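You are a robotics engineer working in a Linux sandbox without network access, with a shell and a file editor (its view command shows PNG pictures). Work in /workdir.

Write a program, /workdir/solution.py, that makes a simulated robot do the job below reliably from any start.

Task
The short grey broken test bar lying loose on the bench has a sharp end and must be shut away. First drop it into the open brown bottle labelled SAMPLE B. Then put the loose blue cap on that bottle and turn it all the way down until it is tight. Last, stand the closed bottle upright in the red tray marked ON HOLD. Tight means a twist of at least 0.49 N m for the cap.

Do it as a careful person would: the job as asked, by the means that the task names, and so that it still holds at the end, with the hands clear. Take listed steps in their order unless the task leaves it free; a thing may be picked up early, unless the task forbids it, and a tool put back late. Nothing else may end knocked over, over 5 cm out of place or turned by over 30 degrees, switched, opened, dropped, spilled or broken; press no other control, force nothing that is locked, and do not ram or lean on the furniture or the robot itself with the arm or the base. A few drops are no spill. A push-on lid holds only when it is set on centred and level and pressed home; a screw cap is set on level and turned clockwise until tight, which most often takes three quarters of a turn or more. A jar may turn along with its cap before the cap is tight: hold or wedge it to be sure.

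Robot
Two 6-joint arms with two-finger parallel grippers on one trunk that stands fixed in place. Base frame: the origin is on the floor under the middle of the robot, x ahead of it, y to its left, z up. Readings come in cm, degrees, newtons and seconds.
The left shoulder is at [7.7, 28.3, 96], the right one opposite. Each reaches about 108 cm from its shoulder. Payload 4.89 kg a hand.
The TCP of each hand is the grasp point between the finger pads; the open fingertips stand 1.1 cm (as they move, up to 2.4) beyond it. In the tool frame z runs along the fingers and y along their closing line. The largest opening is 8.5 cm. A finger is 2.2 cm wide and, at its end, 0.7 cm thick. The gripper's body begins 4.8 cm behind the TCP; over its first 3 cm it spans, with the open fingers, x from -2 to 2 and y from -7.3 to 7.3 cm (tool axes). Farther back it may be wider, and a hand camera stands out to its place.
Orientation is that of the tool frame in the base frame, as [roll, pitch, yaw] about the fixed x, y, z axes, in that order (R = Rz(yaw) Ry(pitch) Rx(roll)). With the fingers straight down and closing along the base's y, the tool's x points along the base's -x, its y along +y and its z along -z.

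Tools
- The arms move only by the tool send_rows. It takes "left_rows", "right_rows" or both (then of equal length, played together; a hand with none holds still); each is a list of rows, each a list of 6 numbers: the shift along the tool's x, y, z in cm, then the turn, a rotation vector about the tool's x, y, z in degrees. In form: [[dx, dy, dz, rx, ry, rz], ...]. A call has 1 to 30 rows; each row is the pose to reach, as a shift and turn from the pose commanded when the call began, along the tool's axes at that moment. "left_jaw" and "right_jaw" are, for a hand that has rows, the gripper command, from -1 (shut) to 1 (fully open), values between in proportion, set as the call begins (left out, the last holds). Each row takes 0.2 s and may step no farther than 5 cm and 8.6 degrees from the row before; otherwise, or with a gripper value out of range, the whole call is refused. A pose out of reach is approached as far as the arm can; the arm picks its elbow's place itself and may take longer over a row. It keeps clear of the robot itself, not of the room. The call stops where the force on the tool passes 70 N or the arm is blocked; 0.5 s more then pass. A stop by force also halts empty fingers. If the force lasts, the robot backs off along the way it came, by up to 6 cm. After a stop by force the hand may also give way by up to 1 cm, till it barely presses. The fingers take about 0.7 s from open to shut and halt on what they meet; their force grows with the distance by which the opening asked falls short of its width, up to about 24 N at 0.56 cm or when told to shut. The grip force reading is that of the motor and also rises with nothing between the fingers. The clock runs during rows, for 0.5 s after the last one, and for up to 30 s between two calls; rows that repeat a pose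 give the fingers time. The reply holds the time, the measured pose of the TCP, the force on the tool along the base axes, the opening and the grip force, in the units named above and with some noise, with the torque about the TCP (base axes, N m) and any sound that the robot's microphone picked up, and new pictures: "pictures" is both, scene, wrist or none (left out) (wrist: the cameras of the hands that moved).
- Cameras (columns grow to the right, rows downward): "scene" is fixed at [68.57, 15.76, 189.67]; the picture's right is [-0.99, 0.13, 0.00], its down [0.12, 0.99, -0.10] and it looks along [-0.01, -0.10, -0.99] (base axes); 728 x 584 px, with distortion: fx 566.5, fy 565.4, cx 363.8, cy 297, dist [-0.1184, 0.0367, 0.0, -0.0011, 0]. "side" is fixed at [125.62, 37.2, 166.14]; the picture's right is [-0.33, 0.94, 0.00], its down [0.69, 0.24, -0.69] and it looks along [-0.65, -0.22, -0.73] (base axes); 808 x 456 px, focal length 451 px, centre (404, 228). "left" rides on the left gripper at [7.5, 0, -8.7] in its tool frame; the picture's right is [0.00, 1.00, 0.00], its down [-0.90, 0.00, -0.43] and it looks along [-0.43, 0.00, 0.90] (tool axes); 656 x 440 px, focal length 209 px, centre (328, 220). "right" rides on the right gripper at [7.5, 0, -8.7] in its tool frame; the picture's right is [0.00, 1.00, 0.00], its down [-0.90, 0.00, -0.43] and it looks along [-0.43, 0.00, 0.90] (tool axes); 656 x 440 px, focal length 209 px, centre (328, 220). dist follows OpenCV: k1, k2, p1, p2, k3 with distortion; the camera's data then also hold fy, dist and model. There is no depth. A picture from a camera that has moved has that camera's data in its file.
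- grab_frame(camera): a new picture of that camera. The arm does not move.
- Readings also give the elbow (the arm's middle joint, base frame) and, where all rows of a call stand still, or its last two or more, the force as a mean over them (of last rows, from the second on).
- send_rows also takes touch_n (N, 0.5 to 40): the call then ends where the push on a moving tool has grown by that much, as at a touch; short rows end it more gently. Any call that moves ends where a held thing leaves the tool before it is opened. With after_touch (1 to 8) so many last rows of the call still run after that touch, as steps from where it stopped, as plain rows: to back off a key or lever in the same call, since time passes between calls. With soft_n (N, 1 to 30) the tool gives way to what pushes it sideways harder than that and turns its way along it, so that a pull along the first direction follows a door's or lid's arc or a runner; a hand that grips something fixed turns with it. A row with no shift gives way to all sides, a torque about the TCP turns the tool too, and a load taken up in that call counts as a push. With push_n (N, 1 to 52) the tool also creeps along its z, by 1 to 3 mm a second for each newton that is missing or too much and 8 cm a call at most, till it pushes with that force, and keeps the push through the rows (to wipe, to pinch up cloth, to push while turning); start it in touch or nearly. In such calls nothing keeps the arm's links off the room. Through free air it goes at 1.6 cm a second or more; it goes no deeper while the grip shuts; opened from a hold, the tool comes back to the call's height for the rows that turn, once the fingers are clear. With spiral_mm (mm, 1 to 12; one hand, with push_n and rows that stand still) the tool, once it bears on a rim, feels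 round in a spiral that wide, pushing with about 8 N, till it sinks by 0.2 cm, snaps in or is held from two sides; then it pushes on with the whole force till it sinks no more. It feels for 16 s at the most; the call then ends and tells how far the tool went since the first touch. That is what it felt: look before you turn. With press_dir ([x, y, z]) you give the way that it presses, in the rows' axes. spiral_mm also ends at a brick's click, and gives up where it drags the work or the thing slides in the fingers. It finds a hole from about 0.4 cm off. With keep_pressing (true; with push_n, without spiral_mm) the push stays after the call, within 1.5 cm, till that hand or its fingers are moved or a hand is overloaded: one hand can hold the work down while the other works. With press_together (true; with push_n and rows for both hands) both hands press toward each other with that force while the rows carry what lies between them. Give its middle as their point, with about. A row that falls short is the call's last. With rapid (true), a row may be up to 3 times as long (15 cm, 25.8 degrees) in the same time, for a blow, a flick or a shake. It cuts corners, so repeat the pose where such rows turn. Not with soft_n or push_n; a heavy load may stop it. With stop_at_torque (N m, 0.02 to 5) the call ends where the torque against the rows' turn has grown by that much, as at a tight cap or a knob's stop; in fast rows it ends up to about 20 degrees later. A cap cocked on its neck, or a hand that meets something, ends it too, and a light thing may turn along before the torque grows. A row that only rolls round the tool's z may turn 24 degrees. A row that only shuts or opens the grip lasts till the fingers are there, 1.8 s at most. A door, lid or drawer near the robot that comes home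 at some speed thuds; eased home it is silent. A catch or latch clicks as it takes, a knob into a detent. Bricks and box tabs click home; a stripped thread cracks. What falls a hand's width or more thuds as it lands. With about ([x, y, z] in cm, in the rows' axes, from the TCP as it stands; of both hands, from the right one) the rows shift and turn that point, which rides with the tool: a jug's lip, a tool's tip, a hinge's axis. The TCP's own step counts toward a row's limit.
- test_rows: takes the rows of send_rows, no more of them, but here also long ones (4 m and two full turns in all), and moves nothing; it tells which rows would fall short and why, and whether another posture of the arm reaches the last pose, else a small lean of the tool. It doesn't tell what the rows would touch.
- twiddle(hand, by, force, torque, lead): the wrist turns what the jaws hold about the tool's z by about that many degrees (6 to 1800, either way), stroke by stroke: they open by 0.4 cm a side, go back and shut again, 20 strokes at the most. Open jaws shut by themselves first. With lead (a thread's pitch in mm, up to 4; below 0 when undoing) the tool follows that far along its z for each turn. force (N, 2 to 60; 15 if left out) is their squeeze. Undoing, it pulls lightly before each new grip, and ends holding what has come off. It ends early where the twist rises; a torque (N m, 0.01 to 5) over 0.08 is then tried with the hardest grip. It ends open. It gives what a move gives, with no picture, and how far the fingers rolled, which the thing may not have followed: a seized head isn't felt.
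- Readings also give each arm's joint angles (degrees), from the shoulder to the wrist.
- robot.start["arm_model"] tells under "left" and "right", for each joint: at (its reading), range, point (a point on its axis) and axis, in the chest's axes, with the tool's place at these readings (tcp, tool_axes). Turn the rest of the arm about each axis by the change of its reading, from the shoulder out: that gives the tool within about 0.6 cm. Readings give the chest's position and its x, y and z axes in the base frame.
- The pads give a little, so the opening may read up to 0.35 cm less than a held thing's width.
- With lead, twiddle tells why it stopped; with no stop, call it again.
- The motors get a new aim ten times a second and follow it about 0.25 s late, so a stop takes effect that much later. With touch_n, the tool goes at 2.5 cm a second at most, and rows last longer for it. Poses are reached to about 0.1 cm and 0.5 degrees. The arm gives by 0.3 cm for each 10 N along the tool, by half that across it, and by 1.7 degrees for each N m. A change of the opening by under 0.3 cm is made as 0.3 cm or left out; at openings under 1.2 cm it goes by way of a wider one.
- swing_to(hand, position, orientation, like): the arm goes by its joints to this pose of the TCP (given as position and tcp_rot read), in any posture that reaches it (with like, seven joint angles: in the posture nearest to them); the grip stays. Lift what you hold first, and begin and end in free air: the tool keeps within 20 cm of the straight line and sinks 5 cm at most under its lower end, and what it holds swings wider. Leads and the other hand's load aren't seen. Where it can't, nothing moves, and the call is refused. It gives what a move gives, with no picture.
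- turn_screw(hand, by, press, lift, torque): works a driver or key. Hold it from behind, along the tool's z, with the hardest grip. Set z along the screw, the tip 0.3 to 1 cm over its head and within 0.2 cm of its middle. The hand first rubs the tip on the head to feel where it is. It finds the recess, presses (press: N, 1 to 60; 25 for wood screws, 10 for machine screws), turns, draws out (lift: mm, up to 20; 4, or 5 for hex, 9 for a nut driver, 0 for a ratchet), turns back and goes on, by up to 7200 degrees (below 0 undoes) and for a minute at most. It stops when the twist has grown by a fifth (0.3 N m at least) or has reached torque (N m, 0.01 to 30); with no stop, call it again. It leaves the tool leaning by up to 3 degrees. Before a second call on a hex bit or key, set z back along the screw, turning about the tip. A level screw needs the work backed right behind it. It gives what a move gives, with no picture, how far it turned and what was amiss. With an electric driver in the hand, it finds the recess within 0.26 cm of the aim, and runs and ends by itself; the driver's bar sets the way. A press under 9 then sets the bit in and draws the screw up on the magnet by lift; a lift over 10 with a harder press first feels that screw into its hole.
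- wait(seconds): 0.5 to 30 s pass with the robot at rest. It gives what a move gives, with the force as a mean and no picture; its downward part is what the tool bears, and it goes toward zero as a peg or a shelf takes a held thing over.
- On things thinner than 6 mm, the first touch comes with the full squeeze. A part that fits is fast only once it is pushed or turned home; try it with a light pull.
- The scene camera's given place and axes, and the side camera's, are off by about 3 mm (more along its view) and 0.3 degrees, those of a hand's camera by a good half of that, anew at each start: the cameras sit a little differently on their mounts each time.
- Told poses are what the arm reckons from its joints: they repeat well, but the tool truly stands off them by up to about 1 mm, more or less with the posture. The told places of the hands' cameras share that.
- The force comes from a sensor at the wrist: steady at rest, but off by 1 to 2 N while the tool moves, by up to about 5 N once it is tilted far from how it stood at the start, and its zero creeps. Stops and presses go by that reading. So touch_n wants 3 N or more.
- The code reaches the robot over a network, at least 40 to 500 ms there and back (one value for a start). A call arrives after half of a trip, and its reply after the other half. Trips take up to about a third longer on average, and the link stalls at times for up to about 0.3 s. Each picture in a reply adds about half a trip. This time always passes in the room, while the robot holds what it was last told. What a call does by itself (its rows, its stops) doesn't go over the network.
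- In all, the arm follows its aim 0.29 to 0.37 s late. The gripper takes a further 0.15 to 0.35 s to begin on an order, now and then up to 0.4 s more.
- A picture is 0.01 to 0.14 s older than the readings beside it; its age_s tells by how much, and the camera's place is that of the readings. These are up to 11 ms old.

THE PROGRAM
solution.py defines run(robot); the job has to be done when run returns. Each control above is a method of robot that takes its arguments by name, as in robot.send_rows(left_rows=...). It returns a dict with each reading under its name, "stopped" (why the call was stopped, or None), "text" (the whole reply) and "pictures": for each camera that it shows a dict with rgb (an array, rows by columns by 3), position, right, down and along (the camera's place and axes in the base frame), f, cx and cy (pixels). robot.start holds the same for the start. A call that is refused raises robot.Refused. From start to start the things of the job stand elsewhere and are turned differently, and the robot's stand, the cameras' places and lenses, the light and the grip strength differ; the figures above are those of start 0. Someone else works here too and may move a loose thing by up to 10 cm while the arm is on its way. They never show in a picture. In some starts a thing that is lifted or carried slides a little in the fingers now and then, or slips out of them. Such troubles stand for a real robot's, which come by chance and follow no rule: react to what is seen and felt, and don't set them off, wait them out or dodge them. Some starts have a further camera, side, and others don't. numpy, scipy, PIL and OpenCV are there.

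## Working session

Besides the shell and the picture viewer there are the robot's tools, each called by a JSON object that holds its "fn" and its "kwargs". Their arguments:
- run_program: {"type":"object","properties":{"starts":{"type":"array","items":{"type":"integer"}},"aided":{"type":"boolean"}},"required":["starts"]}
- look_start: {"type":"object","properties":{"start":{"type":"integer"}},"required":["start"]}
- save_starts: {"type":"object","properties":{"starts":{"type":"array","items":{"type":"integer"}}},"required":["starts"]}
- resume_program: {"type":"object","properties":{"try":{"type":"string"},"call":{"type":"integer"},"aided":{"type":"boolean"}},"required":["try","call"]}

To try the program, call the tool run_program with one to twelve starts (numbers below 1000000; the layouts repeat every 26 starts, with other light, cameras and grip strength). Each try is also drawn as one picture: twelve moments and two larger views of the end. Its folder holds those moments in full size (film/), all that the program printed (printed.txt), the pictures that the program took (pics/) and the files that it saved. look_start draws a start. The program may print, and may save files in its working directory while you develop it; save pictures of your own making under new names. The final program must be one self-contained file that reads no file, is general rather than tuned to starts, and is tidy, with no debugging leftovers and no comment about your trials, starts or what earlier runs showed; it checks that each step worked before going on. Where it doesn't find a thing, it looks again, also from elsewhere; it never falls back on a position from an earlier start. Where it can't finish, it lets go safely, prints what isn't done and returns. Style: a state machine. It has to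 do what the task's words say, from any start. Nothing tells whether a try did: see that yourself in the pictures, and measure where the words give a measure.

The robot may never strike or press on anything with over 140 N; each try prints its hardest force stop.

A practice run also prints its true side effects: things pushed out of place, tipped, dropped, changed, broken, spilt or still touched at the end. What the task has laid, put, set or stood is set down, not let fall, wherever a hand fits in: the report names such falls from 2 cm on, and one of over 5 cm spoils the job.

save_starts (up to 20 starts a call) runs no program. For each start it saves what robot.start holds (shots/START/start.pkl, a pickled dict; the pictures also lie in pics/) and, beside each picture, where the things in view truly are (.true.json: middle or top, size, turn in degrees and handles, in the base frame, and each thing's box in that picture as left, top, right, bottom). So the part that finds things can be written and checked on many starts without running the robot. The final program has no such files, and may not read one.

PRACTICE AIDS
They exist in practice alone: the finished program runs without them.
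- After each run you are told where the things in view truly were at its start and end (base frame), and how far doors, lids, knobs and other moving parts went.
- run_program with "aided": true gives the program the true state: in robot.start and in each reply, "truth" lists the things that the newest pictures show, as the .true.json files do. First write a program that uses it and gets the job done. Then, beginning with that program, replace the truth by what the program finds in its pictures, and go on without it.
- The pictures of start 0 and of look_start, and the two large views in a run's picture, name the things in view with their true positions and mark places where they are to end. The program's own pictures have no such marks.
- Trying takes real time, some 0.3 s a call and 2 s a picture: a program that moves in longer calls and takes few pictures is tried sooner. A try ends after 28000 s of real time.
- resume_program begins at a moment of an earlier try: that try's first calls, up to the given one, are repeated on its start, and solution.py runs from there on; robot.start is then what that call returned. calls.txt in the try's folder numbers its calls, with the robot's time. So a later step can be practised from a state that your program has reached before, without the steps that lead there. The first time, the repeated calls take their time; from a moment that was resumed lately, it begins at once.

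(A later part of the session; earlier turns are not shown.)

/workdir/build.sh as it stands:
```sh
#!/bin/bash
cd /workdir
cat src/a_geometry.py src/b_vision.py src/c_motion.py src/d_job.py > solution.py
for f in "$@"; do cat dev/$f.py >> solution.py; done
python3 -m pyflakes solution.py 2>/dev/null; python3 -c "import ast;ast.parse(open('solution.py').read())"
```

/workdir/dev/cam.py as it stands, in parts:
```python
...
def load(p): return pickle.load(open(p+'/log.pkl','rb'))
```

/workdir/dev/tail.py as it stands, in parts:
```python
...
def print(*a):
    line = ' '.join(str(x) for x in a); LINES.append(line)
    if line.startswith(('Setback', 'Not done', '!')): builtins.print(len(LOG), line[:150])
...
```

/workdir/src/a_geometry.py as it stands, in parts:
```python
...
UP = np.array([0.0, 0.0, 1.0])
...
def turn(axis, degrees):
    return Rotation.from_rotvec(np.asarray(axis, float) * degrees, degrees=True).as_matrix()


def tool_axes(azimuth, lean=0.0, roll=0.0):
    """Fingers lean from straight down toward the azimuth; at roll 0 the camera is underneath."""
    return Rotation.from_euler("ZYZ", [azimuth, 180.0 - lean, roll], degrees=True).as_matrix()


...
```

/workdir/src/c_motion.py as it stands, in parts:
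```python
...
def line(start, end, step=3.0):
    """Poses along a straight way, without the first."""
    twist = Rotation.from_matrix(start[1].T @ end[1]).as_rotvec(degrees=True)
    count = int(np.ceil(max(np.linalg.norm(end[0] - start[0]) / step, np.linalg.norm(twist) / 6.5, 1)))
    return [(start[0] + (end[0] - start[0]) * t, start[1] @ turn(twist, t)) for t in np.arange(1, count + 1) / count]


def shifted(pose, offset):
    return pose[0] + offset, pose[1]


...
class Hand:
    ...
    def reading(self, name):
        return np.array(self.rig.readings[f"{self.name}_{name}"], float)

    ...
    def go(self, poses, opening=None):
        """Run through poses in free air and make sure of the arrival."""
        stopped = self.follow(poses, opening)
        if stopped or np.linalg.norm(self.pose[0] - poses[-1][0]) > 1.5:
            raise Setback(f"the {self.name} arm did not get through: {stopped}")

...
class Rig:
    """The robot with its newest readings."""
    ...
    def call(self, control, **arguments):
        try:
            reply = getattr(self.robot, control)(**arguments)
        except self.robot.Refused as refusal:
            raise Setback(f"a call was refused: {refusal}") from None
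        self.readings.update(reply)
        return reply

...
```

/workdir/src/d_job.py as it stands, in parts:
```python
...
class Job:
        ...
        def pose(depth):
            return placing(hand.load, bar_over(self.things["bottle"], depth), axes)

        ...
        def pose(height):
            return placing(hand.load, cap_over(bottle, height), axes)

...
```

View /workdir/runs/010_start8/film.png

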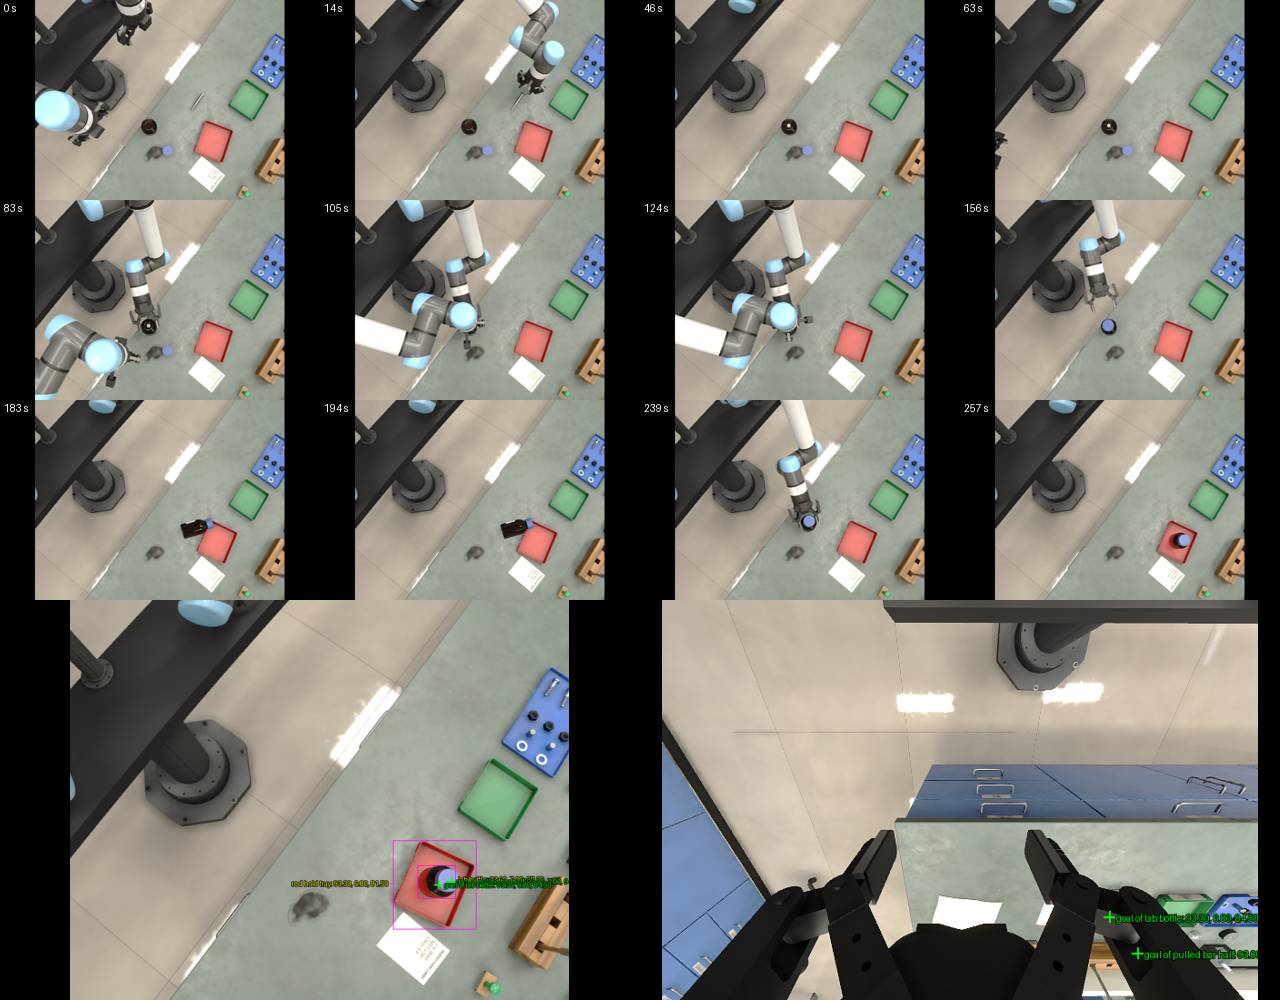

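```bash
cd /workdir; grep -h "spiral" runs/010_start{5,9,10,11,13}/dev.txt; cat > dev/exp.py <<'EOF'
def run(robot):
    import pickle
    robot.start['arm_model']=ARM
    robot.start['pictures']={'scene':0}
    rig=Rig(robot); h=rig.left
    def tr(tag):
        rep=rig.call('grab_frame',camera='scene')
        for t in rep['truth']:
            if t['name']=='pulled bar half':
                p,R=h.pose
                print(tag,rig.readings['clock'],'tool',(R.T@(np.array(t['centre'])-p)).round(2),'tilt',t['tilt'],'lean',round(np.degrees(np.arccos(-R[2,2])),1),h.opening,h.reading('gripper_force'))
    tr('start')
    h.go(line(h.pose,shifted(h.pose,UP),1.0)); tr('1cm')
    rig.call('wait',seconds=5); tr('wait')
    h.go(line(h.pose,shifted(h.pose,UP*8),3.0)); tr('9cm')
    rig.call('wait',seconds=5); tr('wait')
    h.go(line(h.pose,shifted(h.pose,UP*12),3.0)); tr('21cm')
    h.go(line(h.pose,(h.pose[0],tool_axes(-90,15,180)@turn(UP,-80)))); tr('roll')
    h.go(line(h.pose,(h.pose[0],tool_axes(-20,75,0)))); tr('lean')
    rig.call('wait',seconds=5); tr('wait')
EOF
python3 -c "
import pickle
d=pickle.load(open('shots/4/start.pkl','rb'))
import numpy as np
def cl(o):
    if isinstance(o,dict): return {k:cl(v) for k,v in o.items()}
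    if isinstance(o,(list,tuple,np.ndarray)): return [cl(v) for v in o]
    return o if isinstance(o,str) else float(o)
open('dev/arm.py','w').write('\nARM='+repr(cl(d['arm_model']))+'\n')"
./build.sh arm exp; sed -n 6,11p runs/010_start4/calls.txt
```

```text
  spiral 12.04 [-0.03  0.09 12.04]
  spiral 12.02 [-0.13  0.08 12.02]
  spiral 12.03 [ 0.14 -0.09 12.03]
  spiral 13.6 [-0.6   0.08 13.6 ]
  spiral 13.59 [-0.06  0.09 13.59]
  spiral 13.58 [-0.33  0.63 13.58]
  spiral 12.09 [-0.71  0.32 12.09]
  spiral 12.02 [-0.08 -0.11 12.02]
6 16.3 s send_rows
7 19.7 s send_rows
8 22.1 s send_rows
9 22.3 s grab_frame
10 23.7 s send_rows
11 29.5 s send_rows
```

{"fn": "resume_program", "kwargs": {"try": "runs/010_start4", "call": 8, "aided": true}}

```text
start 4: the program crashed; ended at 46 s after 15 calls; force stops 0; side effects: tensile half is still touched; picture: runs/011_start4/film.png
truly, at the start (base frame, cm): pulled bar half middle [75.0, 17.0, 80.8], turned 90.0 degrees; lab bottle middle [64.2, 5.8, 86.8], turned -41.0 degrees; red hold tray middle [95.3, 10.6, 81.5], turned 73.0 degrees
truly, at the end (base frame, cm): pulled bar half middle [78.0, 19.7, 100.7], turned -142.0 degrees; lab bottle middle [64.2, 5.8, 86.8], turned -41.0 degrees; red hold tray middle [95.3, 10.6, 81.5], turned 73.0 degrees; green accepted tray middle [95.0, 33.0, 81.5], turned -89.0 degrees; cap middle [77.0, -10.0, 81.3], turned 90.0 degrees; third gauging bench drawer middle [77.0, 34.0, 66.5], slid to 0.0 (shut 0.0, open 38.0); flat washer middle [93.0, 49.2, 80.5], turned 90.0 degrees; ground dowel pin middle [93.0, 53.0, 81.6], turned 90.0 degrees; flat washer middle [99.0, 49.2, 80.5], turned 90.0 degrees; inspection card middle [98.0, -8.0, 80.0], turned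 -94.0 degrees
truly, parts that move: third gauging bench drawer slides from 0 (shut) to 380 (open) mm: 0 at the start, 0 to 0 on the way, 0 at the end
start 22.1 tool [ 3.24 -0.09  3.  ] tilt 90 lean 14.8 1.55 42.9
1cm 23.6 tool [ 3.14 -0.01  3.38] tilt 94 lean 14.7 1.55 42.4
wait 29.7 tool [ 3.15 -0.01  3.37] tilt 94 lean 14.7 1.55 42.8
9cm 31.8 tool [ 3.17 -0.04  3.31] tilt 94 lean 15.1 1.55 42.8
wait 37.8 tool [ 3.17 -0.03  3.29] tilt 94 lean 15.1 1.55 43.1
21cm 39.9 tool [ 3.16 -0.02  3.35] tilt 94 lean 15.1 1.55 42.9
roll 43.8 tool [ 3.13 -0.    3.49] tilt 108 lean 15.1 1.55 42.5
Traceback (most recent call last):
  File "solution.py", line 1456, in run
    h.go(line(h.pose,(h.pose[0],tool_axes(-20,75,0)))); tr('lean')
    ~~~~^^^^^^^^^^^^^^^^^^^^^^^^^^^^^^^^^^^^^^^^^^^^^^
  File "solution.py", line 809, in go
    stopped = self.follow(poses, opening)
  File "solution.py", line 802, in follow
    stopped = self.send(rows, opening, **options)
  File "solution.py", line 787, in send
    stopped = self.rig.call("send_rows", **options)["stopped"]
              ~~~~~~~~~~~~~^^^^^^^^^^^^^^^^^^^^^^^^
  File "solution.py", line 856, in call
    raise Setback(f"a call was refused: {refusal}") from None
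<run_path>.Setback: a call was refused: row 1 steps farther than a row can; nothing moved
```

```bash
cd /workdir && ls -la . src dev && cat build.sh && cat src/a_geometry.py
```

```text
.:
total 116
drwxr-xr-x  9 agent agent  4096 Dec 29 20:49 .
drwxr-xr-x 22 root  root   4096 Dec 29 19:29 ..
-rw-r--r--  1 agent agent   628 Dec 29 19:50 ana.py
-rwxr-xr-x  1 agent agent   265 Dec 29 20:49 build.sh
drwxr-xr-x  2 agent agent  4096 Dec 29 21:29 dev
-rw-r--r--  1 agent agent   632 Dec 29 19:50 mont.py
drwxr-xr-x  2 agent agent  4096 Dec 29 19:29 pics
drwxr-xr-x 23 agent agent  4096 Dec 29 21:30 runs
drwxr-xr-x 42 agent agent  4096 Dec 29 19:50 shots
-rw-r--r--  1 agent agent 66754 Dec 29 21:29 solution.py
drwxr-xr-x  2 agent agent  4096 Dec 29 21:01 src
drwxr-xr-x  3 agent agent  4096 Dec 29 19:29 start0
drwxr-xr-x  2 agent agent  4096 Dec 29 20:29 v

dev:
total 40
drwxr-xr-x 2 agent agent 4096 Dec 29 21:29 .
drwxr-xr-x 9 agent agent 4096 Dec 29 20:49 ..
-rw-r--r-- 1 agent agent 1362 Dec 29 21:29 arm.py
-rw-r--r-- 1 agent agent 2100 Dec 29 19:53 base.py
-rw-r--r-- 1 agent agent 1127 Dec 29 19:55 cam.py
-rw-r--r-- 1 agent agent  977 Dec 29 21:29 exp.py
-rw-r--r-- 1 agent agent 1278 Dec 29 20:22 stats.py
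-rw-r--r-- 1 agent agent 1694 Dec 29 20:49 t_plan.py
-rw-r--r-- 1 agent agent 2056 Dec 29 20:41 t_scene.py
-rw-r--r-- 1 agent agent 3699 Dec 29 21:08 tail.py

src:
total 76
drwxr-xr-x 2 agent agent  4096 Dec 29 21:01 .
drwxr-xr-x 9 agent agent  4096 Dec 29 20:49 ..
-rw-r--r-- 1 agent agent 11158 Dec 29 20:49 a_geometry.py
-rw-r--r-- 1 agent agent 19391 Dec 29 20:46 b_vision.py
-rw-r--r-- 1 agent agent 13950 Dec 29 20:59 c_motion.py
-rw-r--r-- 1 agent agent 19916 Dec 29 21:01 d_job.py
#!/bin/bash
cd /workdir
cat src/a_geometry.py src/b_vision.py src/c_motion.py src/d_job.py > solution.py
for f in "$@"; do cat dev/$f.py >> solution.py; done
python3 -m pyflakes solution.py 2>/dev/null; python3 -c "import ast;ast.parse(open('solution.py').read())"
"""Shut the broken test bar in the sample bottle, cap it tightly and stand it in the red tray.

A state machine (class Job) drives the work. Things are found by fitting their outlines to
the pictures, and every move is checked against a sphere model of the arms beforehand.
Units: cm, degrees, N, N m; places are in the base frame.
"""
import collections
import enum
import functools
import itertools

import cv2
import numpy as np
from scipy.spatial.distance import cdist
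from scipy.spatial.transform import Rotation

BENCH = 80.0                         # height of the bench top
FARTHEST = 112.0                     # no hand gets to anything farther ahead
UP = np.array([0.0, 0.0, 1.0])

# Round things: (distance along the axis from the broad or open end, radius).
BOTTLE = ((0.0, 3.45), (0.3, 3.5), (8.9, 3.5), (11.6, 1.8), (13.6, 1.8))
CAPPED = BOTTLE[:4] + ((11.65, 2.33), (14.2, 2.33))
CAP = ((0.0, 2.33), (2.6, 2.33))
BAR = ((0.0, 0.75), (6.1, 0.75), (6.7, 0.5), (8.3, 0.46), (9.9, 0.3))
TRAY = (16.0, 14.0, 3.0)             # length, width, height
KINDS = {BOTTLE: "bottle", CAPPED: "bottle", CAP: "cap", BAR: "bar"}
MOUTH = BOTTLE[-1][0]
CAP_HEIGHT = CAP[-1][0]
BAR_LENGTH = BAR[-1][0]


# ---------------------------------------------------------------- geometry

def sin(degrees):
    return np.sin(np.radians(degrees))


def cos(degrees):
    return np.cos(np.radians(degrees))


def unit(v):
    return np.asarray(v, float) / np.linalg.norm(v)


def heading(azimuth):
    return np.array([cos(azimuth), sin(azimuth), 0.0])


def azimuth_of(v):
    return float(np.degrees(np.arctan2(v[1], v[0])))


def wrap(degrees):
    return (degrees + 180.0) % 360.0 - 180.0


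def apart(a, b):
    """Distance between two places as seen from above."""
    return float(np.hypot(a[0] - b[0], a[1] - b[1]))


def turn(axis, degrees):
    return Rotation.from_rotvec(np.asarray(axis, float) * degrees, degrees=True).as_matrix()


def tool_axes(azimuth, lean=0.0, roll=0.0):
    """Fingers lean from straight down toward the azimuth; at roll 0 the camera is underneath."""
    return Rotation.from_euler("ZYZ", [azimuth, 180.0 - lean, roll], degrees=True).as_matrix()


def fingertip(opening):
    """How far the fingertips stand beyond the TCP."""
    return np.sqrt(5.5 ** 2 - (opening / 2 - 0.6) ** 2) - 3.05


def chain(a, b, radius, count):
    """A row of spheres (x, y, z, radius) from a to b."""
    return np.c_[np.linspace(a, b, count), np.full(count, radius)]


def placed(spheres, position, axes):
    return np.c_[spheres[:, :3] @ axes.T + position, spheres[:, 3]]


class Round:
    """A solid of revolution: its profile, the middle of its first end and its axis."""

    def __init__(self, profile, base, axis):
        self.profile, self.base, self.axis = profile, np.asarray(base, float), unit(axis)
        self.length = profile[-1][0]
        self.radius = max(r for _, r in profile)
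        self.middle = self.at(self.length / 2)
        self.upright = self.axis[2] > 0.7
        self.lying_down = abs(self.axis[2]) <= 0.7
        self.kind = KINDS[profile]
        self.lowest = min(self.at(s)[2] - r * np.hypot(*self.axis[:2]) for s, r in profile)

    @classmethod
    def standing(cls, profile, x, y, floor=0.0):
        return cls(profile, [x, y, BENCH + floor], UP)

    @classmethod
    def lying(cls, profile, x, y, azimuth, floor=0.0):
        axis = heading(azimuth)
        middle = np.array([x, y, BENCH + floor + max(r for _, r in profile)])
        return cls(profile, middle - axis * profile[-1][0] / 2, axis)

    def at(self, distance):
        return self.base + self.axis * distance

    def moved(self, position, axes):
        return Round(self.profile, axes @ self.base + position, axes @ self.axis)

    def reversed(self):
        return Round(self.profile, self.at(self.length), -self.axis)

    def seen_from(self, position, axes):
        return self.moved(-axes.T @ position, axes.T)

    def pieces(self):
        """Convex point sets whose union is the solid."""
        side = np.cross(self.axis, UP) if abs(self.axis[2]) < 0.7 else np.cross([1.0, 0, 0], self.axis)
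        side = unit(side)
        angles = np.arange(0, 360, 7.5)[:, None]
        circle = cos(angles) * side + sin(angles) * np.cross(self.axis, side)
        rings = [self.at(s) + r * circle for s, r in self.profile]
        return [np.vstack([a, (a + b) / 2, b]) for a, b in zip(rings, rings[1:])]

    def spheres(self):
        """A thin shell of spheres that follows the surface, or one row of them if slender."""
        if self.radius < 1:
            return chain(self.at(0.5), self.at(self.length - 0.5), self.radius, 9)
        points = np.vstack([piece[::4] for piece in self.pieces()])
        return np.c_[points, np.zeros(len(points))]

    def distance(self, points):
        rel = points - self.base
        along = rel @ self.axis
        out = np.linalg.norm(rel - along[:, None] * self.axis, axis=1)
        best = np.full(len(points), np.inf)
        stations = np.array(self.profile)
        for (s0, r0), (s1, r1) in zip(stations, stations[1:]):
            t = ((along - s0) * (s1 - s0) + (out - r0) * (r1 - r0)) / ((s1 - s0) ** 2 + (r1 - r0) ** 2)
            t = np.clip(t, 0, 1)
            best = np.minimum(best, np.hypot(along - s0 - t * (s1 - s0),
                                             np.maximum(out - r0 - t * (r1 - r0), 0)))
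        within = (along > 0) & (along < self.length) & (out < np.interp(along, *stations.T))
        return np.where(within, 0.0, best)


class Tray:
    FLOOR = 0.3
    CORNER = 1.0

    def __init__(self, x, y, azimuth):
        self.middle, self.azimuth = np.array([x, y, BENCH]), azimuth
        self.axes = turn(UP, azimuth)

    def pieces(self):
        angles = np.arange(4.5, 360, 9.0)
        arcs = np.c_[cos(angles), sin(angles)]
        rim = np.sign(arcs) * (np.array(TRAY[:2]) / 2 - self.CORNER) + arcs * self.CORNER
        rim = np.vstack([rim, (rim + np.roll(rim, 1, axis=0)) / 2])
        points = np.vstack([np.c_[rim, np.full(len(rim), z)] for z in (0.0, TRAY[2])])
        return [points @ self.axes.T + self.middle]

    def inset(self, points):
        """How far inside the outer wall the points lie, seen from above; below 0 outside."""
        over = np.abs((np.asarray(points) - self.middle) @ self.axes)[..., :2] - np.array(TRAY[:2]) / 2
        return -np.linalg.norm(np.maximum(over, 0), axis=-1) - np.minimum(over.max(axis=-1), 0)

    def distance(self, points):
        to_wall = np.maximum(np.abs(self.inset(points) - 0.2) - 0.2, 0)
        return np.hypot(to_wall, np.maximum(points[:, 2] - BENCH - TRAY[2], 0))


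# ---------------------------------------------------------------- the arms

@functools.lru_cache(maxsize=None)
def gripper_spheres(opening):
    """The gripper with its camera as spheres in the tool frame."""
    half, tip = opening / 2, fingertip(opening)
    elbow = (5.7 + 0.09 * opening, -6.3 - 0.27 * opening)
    parts = [chain((0, 0, -13.5), (0, 0, -25.5), 3.8, 5),
             chain((8.05, 0, -9.95), (8.05, 0, -9.95), 1.9, 1),
             chain((6, 0, -11), (4, 0, -12), 0.6, 2)]
    parts += [chain(heading(a) * 2.7 - UP * 11.2, heading(a) * 2.7 - UP * 13, 1.1, 2) for a in range(0, 360, 45)]
    for y in (-1, 1):
        parts.append(chain((-4.5, 0.7 * y, -9.5), (-4.5, 0.7 * y, -10.9), 1.45, 2))
        for x in (-1, 1):
            parts += [chain((0.55 * x, (half + 0.5) * y, tip - 0.5), (0.55 * x, (half + 0.6) * y, tip - 3.5), 0.58, 4),
                      chain((0.7 * x, (half + 2.3) * y, tip - 5), (0.7 * x, elbow[0] * y, elbow[1]), 0.85, 4),
                      chain((1.1 * x, (half + 1.1) * y, tip - 4.8), (1.1 * x, 1.6 * y, -7.3), 0.85, 4),
                      chain((0.95 * x, 0.8 * y, -5.8), (0.95 * x, 3.2 * y, -8.6), 1.05, 3)]
    return np.vstack(parts)


class Arm:
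    """Closed-form kinematics of one arm with its elbow up and its wrist ahead of the forearm."""

    LOW = np.array([-165.0, -90.0, 10.0, -60.0, 25.0, -169.0])
    HIGH = np.array([165.0, 108.0, 155.0, 255.0, 155.0, 169.0])

    def __init__(self, model, chest):
        point, axis = np.array(model["point"]), np.array(model["axis"])
        self.base = point[0] + chest
        self.side = -np.sign(axis[0][2])                  # +1 for the left arm
        across = axis[1]

        def span(a, b):
            return np.linalg.norm(np.cross(point[b] - point[a], across))

        self.upper, self.fore = span(1, 3), span(3, 4)
        self.offset = (point[5] - point[0]) @ across
        self.wrist = (point[6] - point[5]) @ axis[5] * self.side
        self.hand = (np.array(model["tcp"]) - point[5]) @ np.array(model["tool_axes"])[2]

    def joints(self, position, axes):
        """The six joint angles for a pose, or None where it is out of easy reach."""
        z = axes[:, 2]
        rel = position - self.hand * z - self.base
        spread = np.hypot(rel[0], rel[1])
        if spread < 2 * abs(self.offset):
            return None
        plane = azimuth_of(rel) - np.degrees(np.arcsin(self.offset / spread))
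        ahead, across = heading(plane), heading(plane + 90)
        link = np.array([-z[2] * across[1], z[2] * across[0], z[0] * across[1] - z[1] * across[0]])
        link /= np.linalg.norm(link) + 1e-9
        rel = rel - self.wrist * link
        out, up = rel @ ahead, rel[2]
        bend = (out ** 2 + up ** 2 - self.upper ** 2 - self.fore ** 2) / (2 * self.upper * self.fore)
        if abs(bend) > 1:
            return None
        elbow = np.arccos(bend)
        shoulder = np.arctan2(out, up) - np.arctan2(self.fore * np.sin(elbow), self.upper + self.fore * bend)
        q = np.degrees([np.radians(-self.side * plane), shoulder, elbow,
                        shoulder + elbow + np.arctan2(link[2], link @ ahead),
                        np.arccos(np.clip(-self.side * z @ across, -1, 1)),
                        -self.side * np.arctan2(link @ axes[:, 1], -link @ axes[:, 0])])
        return q if np.all(q >= self.LOW) and np.all(q <= self.HIGH) else None

    def frames(self, q):
        plane = -self.side * q[0]
        ahead, across = heading(plane), heading(plane + 90)
        rise = q[3] - q[1] - q[2]
        link = cos(rise) * ahead + sin(rise) * UP
        z = sin(q[4]) * (sin(rise) * ahead - cos(rise) * UP) - self.side * cos(q[4]) * across
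        sideways = np.cross(link, z)
        x = -cos(q[5]) * link - self.side * sin(q[5]) * sideways
        return ahead, across, link, np.c_[x, np.cross(z, x), z]

    def axes(self, q):
        return self.frames(q)[3]

    def link_spheres(self, q):
        ahead, across, link, _ = self.frames(q)
        inward = across * self.offset
        elbow = self.base + self.upper * (sin(q[1]) * ahead + cos(q[1]) * UP)
        wrist = elbow + self.fore * (sin(q[1] + q[2]) * ahead + cos(q[1] + q[2]) * UP)
        return np.vstack([chain(self.base + inward, elbow + inward, 6.0, 7),
                          chain(elbow, wrist, 4.5, 10),
                          chain(wrist - 0.15 * inward, wrist + inward, 4.2, 5),
                          chain(wrist + inward - 2 * link, wrist + inward + self.wrist * link, 4.2, 4)])
```

```bash
cd /workdir && cat src/b_vision.py
```

```text
# ---------------------------------------------------------------- seeing

def blur(image, sigma):
    return cv2.GaussianBlur(image, (0, 0), sigma)


def disc(radius):
    size = 2 * int(round(radius)) + 1
    return cv2.getStructuringElement(cv2.MORPH_ELLIPSE, (size, size))


def sample(image, uv, outside=0.0):
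    """Bilinear values of an image at pixel places of shape (rows, columns, 2)."""
    return cv2.remap(image, uv.astype(np.float32), None, cv2.INTER_LINEAR,
                     borderMode=cv2.BORDER_CONSTANT, borderValue=outside)


class View:
    """One picture with its camera and the colour measures by which things stand out."""

    def __init__(self, picture, robot_spheres=None):
        self.picture = picture
        self.position = np.asarray(picture["position"], float)
        self.axes = np.array([picture["right"], picture["down"], picture["along"]], float)
        rgb = blur(np.asarray(picture["rgb"], np.float32), 0.5)
        r, g, b = np.moveaxis(np.log(rgb + 14), 2, 0)
        grey = np.sqrt(rgb.mean(axis=2) + 5)
        self.light = (r + g + b) / 3
        self.red = r - g
        self.blue = b - (r + g) / 2
        blue_level = np.minimum(self.blue, 0.4) / 0.3
        dark_level = -grey / np.percentile(grey, 70)
        self.scarlet = r - g - np.maximum(g - b, 0)
        self.cues = {"red": np.minimum(self.scarlet, 0.5) / 0.35, "blue": blue_level,
                     "dark": dark_level / 0.35, "grey": -dark_level / 0.14,
                     "dark or blue": np.maximum(dark_level / 0.35, np.median(dark_level) / 0.35 + blue_level)}
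        self.free = np.ones(grey.shape, np.float32)
        if robot_spheres is not None:
            self.hide(robot_spheres)
        self._blurred = {}

    def project(self, points):
        local = (np.asarray(points, float) - self.position) @ self.axes.T
        depth = np.maximum(local[..., 2], 0.5)
        x, y = np.clip(local[..., 0] / depth, -4, 4), np.clip(local[..., 1] / depth, -4, 4)
        if self.picture.get("dist") is not None:
            k1, k2, p1, p2, k3 = self.picture["dist"]
            r2 = np.minimum(x * x + y * y, 1.3)
            gain = 1 + k1 * r2 + k2 * r2 ** 2 + k3 * r2 ** 3
            x, y = (x * gain + 2 * p1 * x * y + p2 * (r2 + 2 * x * x),
                    y * gain + p1 * (r2 + 2 * y * y) + 2 * p2 * x * y)
        f = self.picture["f"]
        return np.stack([self.picture["cx"] - 0.5 + f * x,
                         self.picture["cy"] - 0.5 + (self.picture.get("fy") or f) * y], axis=-1)

    def hide(self, spheres):
        """Mark the pixels that the robot covers."""
        depth = (spheres[:, :3] - self.position) @ self.axes[2]
        ahead = depth > spheres[:, 3] + 1.5
        for (u, v), radius, d in zip(self.project(spheres[ahead, :3]), spheres[ahead, 3], depth[ahead]):
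            cv2.circle(self.free, (int(u), int(v)), int(self.picture["f"] * (radius * 1.1 + 0.1) / d) + 2, 0.0, -1)

    def cue(self, name, sigma):
        if (name, sigma) not in self._blurred:
            self._blurred[name, sigma] = blur(self.cues[name].astype(np.float32), sigma)
        return self._blurred[name, sigma]

    def outline(self, pieces):
        """Pixels on a solid's outline, their outward normals and the nearest model points."""
        flat = [self.project(piece) for piece in pieces]
        every = np.vstack(flat)
        corner = every.min(axis=0)
        zoom = 240 / max((every.max(axis=0) - corner).max(), 1)
        canvas = np.zeros((252, 252), np.uint8)
        for piece in flat:
            hull = cv2.convexHull(np.round(((piece - corner) * zoom + 5) * 16).astype(np.int32))
            cv2.fillConvexPoly(canvas, hull, 1, shift=4)
        contour = max(cv2.findContours(canvas, cv2.RETR_EXTERNAL, cv2.CHAIN_APPROX_NONE)[0], key=len)
        contour = contour[:, 0].astype(float)
        contour = sum(np.roll(contour, k, axis=0) for k in range(-2, 3)) / 5
        tangent = np.roll(contour, -3, axis=0) - np.roll(contour, 3, axis=0)
        run = np.cumsum(np.linalg.norm(tangent, axis=1))
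        pick = np.searchsorted(run, np.linspace(0, run[-1], 110, endpoint=False))
        normals = tangent[pick, ::-1] * [-1, 1]
        normals /= np.linalg.norm(normals, axis=1, keepdims=True) + 1e-9
        pixels = (contour[pick] - 5) / zoom + corner
        nearest = np.linalg.norm(pixels[:, None] - every[None], axis=2).argmin(axis=1)
        return pixels, normals, nearest

    def contrast(self, cue, sigma, pixels, normals):
        """How much stronger the cue is just inside the outline than just outside, and where that shows."""
        reach = max(1.3, 1.3 * sigma) * normals
        image = self.cue(cue, sigma)
        shows = sample(self.free, pixels - reach) * sample(self.free, pixels + reach) > 0.99
        steps = (sample(image, pixels - reach) - sample(image, pixels + reach)) * shows
        return np.abs(steps) if cue == "grey" else steps, shows

    def support(self, thing, cue):
        """The share of the visible outline that lies on a real edge, and the share that is visible."""
        pixels, normals, _ = self.outline(thing.pieces())
        steps, shows = self.contrast(cue, 0.6, pixels + normals * np.array([-0.7, 0, 0.7])[:, None, None], normals)
        shows = shows[1]
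        good = np.clip(steps.max(axis=0) / 0.4, 0, 1)
        return float(good[shows].mean()) if shows.any() else 0.0, float(shows.mean())

    def mask(self, thing):
        mask = np.zeros(self.free.shape, np.uint8)
        for piece in thing.pieces():
            cv2.fillConvexPoly(mask, cv2.convexHull(np.round(self.project(piece)).astype(np.int32)), 1)
        return mask

    def inside(self, thing, image):
        """The values of an image within a solid's outline."""
        return image[(cv2.erode(self.mask(thing), disc(1)) > 0) & (self.free > 0)]


def fit(views, make, cue, guess, spans):
    """Search within guess +- spans for the parameters whose solid make(*parameters) best fits the edges."""
    best, spans = np.array(guess, float), np.array(spans, float)
    per_axis = {1: 41, 2: 25, 3: 11, 4: 7}[len(best)]
    for _ in range(8):
        pieces = make(*best).pieces()
        points = np.vstack(pieces)
        nudged = [np.vstack(make(*(best + 0.02 * row)).pieces()) for row in np.diag(spans)]
        tracks = []
        for view in views:
            pixels, normals, nearest = view.outline(pieces)
            here = view.project(points[nearest])
            slopes = np.array([(view.project(other[nearest]) - here) / 0.02 for other in nudged])
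            tracks.append((view, pixels, normals, slopes))
        sweep = np.max([np.percentile(np.abs((s * n).sum(axis=2)), 90, axis=1) for _, _, n, s in tracks], axis=0)
        counts = np.clip(np.ceil(sweep / 0.15) * 2 + 1, 3, per_axis).astype(int)
        pitch = (2 * sweep / (counts - 1)).max()
        sigma = min((0.6, 1.2, 2.0, 3.2, 5.0), key=lambda s: abs(s - 0.6 * pitch))
        grid = np.array(list(itertools.product(*[np.linspace(-1, 1, n) for n in counts])))
        score = -1e-4 * (grid ** 2).sum(axis=1)
        for view, pixels, normals, slopes in tracks:
            steps, _ = view.contrast(cue, sigma, pixels + np.tensordot(grid, slopes, 1), normals)
            score += np.tanh(np.maximum(steps, -0.1)).mean(axis=1)
        best = best + grid[score.argmax()] * spans
        if pitch < 0.2:
            break
        spans = spans * np.minimum(3.0 / (counts - 1), 0.6)
    return make(*best)


class Plan:
    """The space in front of the robot as a grid seen from above."""

    CELL = 0.25
    ORIGIN = np.array([40.0, -75.0])
    XY = ORIGIN + CELL * np.stack(np.meshgrid(np.arange(360), np.arange(600)), axis=-1)

    def __init__(self, view):
        self.view = view
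        self._pixels = {}

    def layer(self, image, height):
        """A picture's values laid out on the level plane at that height over the bench."""
        if height not in self._pixels:
            plane = np.dstack([self.XY, np.full(self.XY.shape[:2], BENCH + height)])
            self._pixels[height] = self.view.project(plane)
        return sample(image.astype(np.float32), self._pixels[height])

    @classmethod
    def read(cls, grid, points):
        cells = np.round((np.asarray(points)[..., :2] - cls.ORIGIN) / cls.CELL).astype(int)
        return grid[np.clip(cells[..., 1], 0, grid.shape[0] - 1), np.clip(cells[..., 0], 0, grid.shape[1] - 1)]

    @classmethod
    def distances(cls, mask):
        """For each cell, how far the nearest cell of the mask is."""
        return cv2.distanceTransform((~mask).astype(np.uint8), cv2.DIST_L2, 5) * cls.CELL

    @classmethod
    def patches(cls, mask, least, most):
        """The places of the cells of each connected patch whose area lies in the range."""
        count, labels, stats, _ = cv2.connectedComponentsWithStats(mask.astype(np.uint8))
        return [cls.XY[labels == k] for k in range(1, count) if least < stats[k, 4] * cls.CELL ** 2 < most]

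    @classmethod
    def peaks(cls, score, least, count, spacing):
        score = score.copy()
        for _ in range(count):
            cell = np.unravel_index(score.argmax(), score.shape)
            if score[cell] < least:
                return
            yield cell
            cv2.circle(score, (int(cell[1]), int(cell[0])), int(spacing / cls.CELL), -1.0, -1)


class Bench:
    """Where the bench top is, what is bare on it and where coloured clutter stands."""

    CLUTTER_HEIGHT = 3.2

    def __init__(self, plan, tray):
        seen = plan.layer(plan.view.free, 0) > 0.99
        inset = tray.inset(np.dstack([Plan.XY, np.zeros(seen.shape)]))
        self.bare = seen & (inset < -2) & (inset > -14)
        light, red, blue = self.tints(plan)
        plain = seen & (np.abs(light) < 0.3) & (np.abs(red) < 0.035) & (np.abs(blue) < 0.05)
        plain = cv2.morphologyEx(plain.astype(np.uint8), cv2.MORPH_OPEN, disc(5))
        _, labels = cv2.connectedComponents(plain)
        self.bare = labels == np.bincount(labels[self.bare & (plain > 0)], minlength=2).argmax()
        top = np.zeros_like(plain)
        cv2.fillConvexPoly(top, cv2.convexHull(cv2.findNonZero(self.bare.astype(np.uint8))), 1)
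        self.to_edge = Plan.distances(top == 0)
        self.to_marks = Plan.distances(~self.bare)
        self.coloured = (top > 0) & seen & ((np.abs(red) > 0.16) | (np.abs(blue) > 0.2))
        self.to_clutter = Plan.distances(self.coloured)

    def colour(self, plan):
        """The brightness, redness and blueness of the bare top in a picture."""
        view = plan.view
        shown = self.bare & (plan.layer(view.free, 0) > 0.99)
        return np.array([np.median(plan.layer(image, 0)[shown]) if shown.any() else 0.0
                         for image in (view.light, view.red, view.blue)])

    def tints(self, plan):
        view = plan.view
        return [blur(plan.layer(image, 0), 2) - level
                for image, level in zip((view.light, view.red, view.blue), self.colour(plan))]

    def discount(self, plan, things):
        """Take the things of the job out of the clutter."""
        own = cv2.dilate(sum(plan.layer(plan.view.mask(thing), 0) for thing in things), disc(7)) > 0
        rest = cv2.morphologyEx((self.coloured & ~own).astype(np.uint8), cv2.MORPH_OPEN, disc(2))
        self.to_clutter = Plan.distances(rest > 0)

    def distance(self, points):
        return np.hypot(Plan.read(self.to_clutter, points), np.maximum(points[:, 2] - BENCH - self.CLUTTER_HEIGHT, 0))


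def best_of(view, things, cue, accept, least):
    """Of the fitted candidates, the one whose outline is best borne out, if well enough."""
    rated = [(view.support(thing, cue), thing) for thing in things if accept(thing)]
    rated = [(share, thing) for (share, visible), thing in rated if share > least and visible > 0.55]
    return max(rated, key=lambda pair: pair[0])[1] if rated else None


def share(values):
    return float(np.mean(values)) if len(values) else 0.0


def find_tray(plan):
    view, found = plan.view, []
    mask = cv2.morphologyEx(plan.layer(view.scarlet > 0.25, 1.5), cv2.MORPH_CLOSE, disc(3)) > 0.5
    for cells in Plan.patches(mask, 90, 420):
        (x, y), _, angle = cv2.minAreaRect(cells.astype(np.float32))
        found += [fit([view], Tray, "red", (x, y, angle + quarter), (2.5, 2.5, 8)) for quarter in (0, 90)]
    return best_of(view, found, "red", lambda t: share(view.inside(t, view.scarlet) > 0.22) > 0.5, 0.6)


def fit_standing(views, profile, cue, near, reach, floor=0.0):
    return fit(views, lambda x, y: Round.standing(profile, x, y, floor), cue, near[:2], (reach, reach))


def fit_lying(views, profile, cue, near, azimuth, reach, swing, floor=0.0):
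    return fit(views, lambda x, y, a: Round.lying(profile, x, y, a, floor), cue,
               (near[0], near[1], azimuth), (reach, reach, swing))


def is_blue(view, cap):
    return share(view.inside(cap, view.blue) > 0.18) > 0.75


def is_dark(view, bottle, level):
    return share(view.inside(bottle, view.light) < level - 0.55) > 0.4


def find_cap(plan, bench):
    view, found = plan.view, []
    mask = (plan.layer(view.blue - bench.colour(plan)[2] > 0.2, 1.5) > 0.5) & (bench.to_edge > 0)
    for cells in Plan.patches(mask, 7, 48):
        near = cells.mean(axis=0)
        found.append(fit_standing([view], CAP, "blue", near, 1.5))
        found += [fit_lying([view], CAP, "blue", near, a, 1.2, 30) for a in (0, 60, 120)]
    return best_of(view, found, "blue", lambda c: is_blue(view, c), 0.75)


def find_bottle(plan, bench, profile):
    view, found = plan.view, []
    cue = "dark or blue" if profile is CAPPED else "dark"
    level = bench.colour(plan)[0]
    dark = np.clip((level - view.light - 0.4) / 0.6, 0, 1) * view.free
    body = disc(3.2 / Plan.CELL).astype(np.float32)
    layers = [cv2.filter2D(plan.layer(dark, height), -1, body / body.sum()) for height in (3.5, 8)]
    on_bench = (bench.to_edge > 0.5).astype(np.float32)

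    def accept(bottle):
        return is_dark(view, bottle, level)

    for cell in Plan.peaks((layers[0] + layers[1]) / 2 * on_bench, 0.35, 6, 5):
        found.append(fit_standing([view], profile, cue, Plan.XY[cell], 2.5))
    sure = best_of(view, found, cue, accept, 0.85)
    if sure:
        return sure
    for cell in Plan.peaks(layers[0] * on_bench, 0.45, 4, 7):
        found += [fit_lying([view], profile, cue, Plan.XY[cell] + 1.5 * heading(a)[:2], a, 3, 25)
                  for a in range(0, 360, 45)]
    return best_of(view, found, cue, accept, 0.68)


def bar_shading(along, out):
    """The look of the lying bar, a bright core between dark rims, and the ground that counts with it."""
    radius = np.interp(along, *np.array(BAR).T)
    ground = (along > -1) & (along < BAR_LENGTH + 1) & (np.abs(out) < 1.6)
    shade = 0.5 * np.exp(-(out / (0.45 * radius)) ** 2) - np.exp(-((np.abs(out) - 0.85 * radius) / 0.2) ** 2)
    shade *= (along > 0) & (along < BAR_LENGTH)
    shade = (shade - shade[ground].mean()) * ground
    return (shade / np.linalg.norm(shade)).astype(np.float32), ground.astype(np.float32)


def match_bar(view, near, azimuth, reach, swing):
    """The lying bar that best explains the shading near a place, and how well it does (up to 1)."""
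    along, out = (a.ravel() for a in np.meshgrid(np.linspace(-0.9, BAR_LENGTH + 0.9, 40), np.linspace(-1.5, 1.5, 21)))
    shade, _ = bar_shading(along, out)
    best, spans = np.array([near[0], near[1], azimuth]), np.array([reach, reach, swing], float)
    grid = np.array(list(itertools.product(np.linspace(-1, 1, 9), np.linspace(-1, 1, 9), np.linspace(-1, 1, 5))))
    for _ in range(4):
        trials = best + grid * spans
        middles = np.c_[trials[:, :2], np.full(len(trials), BENCH + BAR[0][1])]
        axes = np.c_[cos(trials[:, 2]), sin(trials[:, 2]), np.zeros(len(trials))]
        sides = np.cross(axes, middles - view.position)
        sides /= np.linalg.norm(sides, axis=1, keepdims=True)
        pixels = view.project(middles[:, None] + axes[:, None] * (along - BAR_LENGTH / 2)[:, None]
                              + sides[:, None] * out[:, None])
        shows = sample(view.free, pixels) > 0.99
        values = sample(view.cue("grey", 0.6), pixels)
        values = (values - (values * shows).sum(axis=1, keepdims=True) / (shows.sum(axis=1, keepdims=True) + 1e-6)) * shows
        scores = values @ shade / np.sqrt((values ** 2).sum(axis=1) + 0.05 * len(shade))
        best, spans = trials[scores.argmax()], spans * 0.4
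    return float(scores.max()), Round.lying(BAR, *best)


def find_bar(plan, bench):
    view = plan.view
    light = plan.layer(view.light, BAR[0][1])
    light -= blur(light, 5)
    x, y = np.meshgrid(*[np.arange(-26, 27) * Plan.CELL] * 2)
    azimuths, matches = range(0, 360, 6), []
    for azimuth in azimuths:
        shade, ground = bar_shading(x * cos(azimuth) + y * sin(azimuth) + BAR_LENGTH / 2,
                                    y * cos(azimuth) - x * sin(azimuth))
        energy = cv2.filter2D(light * light, -1, ground)
        matches.append(cv2.filter2D(light, -1, shade) / np.sqrt(np.abs(energy) + 0.5))
    matches = np.array(matches)
    usable = (bench.to_edge > 0.5) & (plan.layer(view.free, 0) > 0.99) & (Plan.XY[..., 0] < FARTHEST)
    found = []
    for cell in Plan.peaks(matches.max(axis=0) * usable, 0.35, 4, 6):
        azimuth = azimuths[matches[:, cell[0], cell[1]].argmax()]
        found += [match_bar(view, Plan.XY[cell], azimuth + half, 1.2, 6) for half in (0, 180)]
    found = [(score, bar) for score, bar in found if score > 0.47 and is_grey(view, bar, bench.colour(plan))]
    return max(found, key=lambda pair: pair[0])[1] if found else None


def is_grey(view, bar, colour):
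    red, blue = view.inside(bar, view.red), view.inside(bar, view.blue)
    return share((np.abs(red - colour[1]) < 0.2) & (np.abs(blue - colour[2]) < 0.15)) > 0.7


def cue_for(thing):
    return {BOTTLE: "dark", CAPPED: "dark or blue", CAP: "blue", BAR: "grey"}[thing.profile]


def refit(view, thing, reach=1.8):
    """The thing as a close picture shows it near its supposed place, or None if it is not there."""
    cue, floor = cue_for(thing), thing.lowest - BENCH
    if thing.profile is BAR:
        score, found = match_bar(view, thing.middle, azimuth_of(thing.axis), reach, 10)
        if score < 0.35:
            return None
        found = fit_lying([view], BAR, cue, found.middle, azimuth_of(found.axis), 0.25, 2)
    elif thing.lying_down:
        found = fit_lying([view], thing.profile, cue, thing.middle, azimuth_of(thing.axis), reach, 25, floor)
    else:
        found = fit_standing([view], thing.profile, cue, thing.base, reach, floor)
        found = found if thing.upright else found.reversed()
    borne_out, visible = view.support(found, cue)
    return found if borne_out > 0.7 and visible > 0.3 else None


def fit_load(view, load, position, axes):
    """Where a picture shows the thing between the fingers, in the tool frame; None if it does not."""
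    pivot = load.at(np.clip((np.array([0, 0, 1.5]) - load.base) @ load.axis, 0, load.length))

    def make(x, y, z, pitch):
        tilt = turn([0, 1, 0], pitch)
        return load.moved(pivot - tilt @ pivot + [x, y, z], tilt).moved(position, axes)

    found = fit([view], make, cue_for(load), (0, 0, 0, 0), (0.9, 0.35, 0.9, 8))
    return found.seen_from(position, axes) if view.support(found, cue_for(load))[0] > 0.6 else None
```

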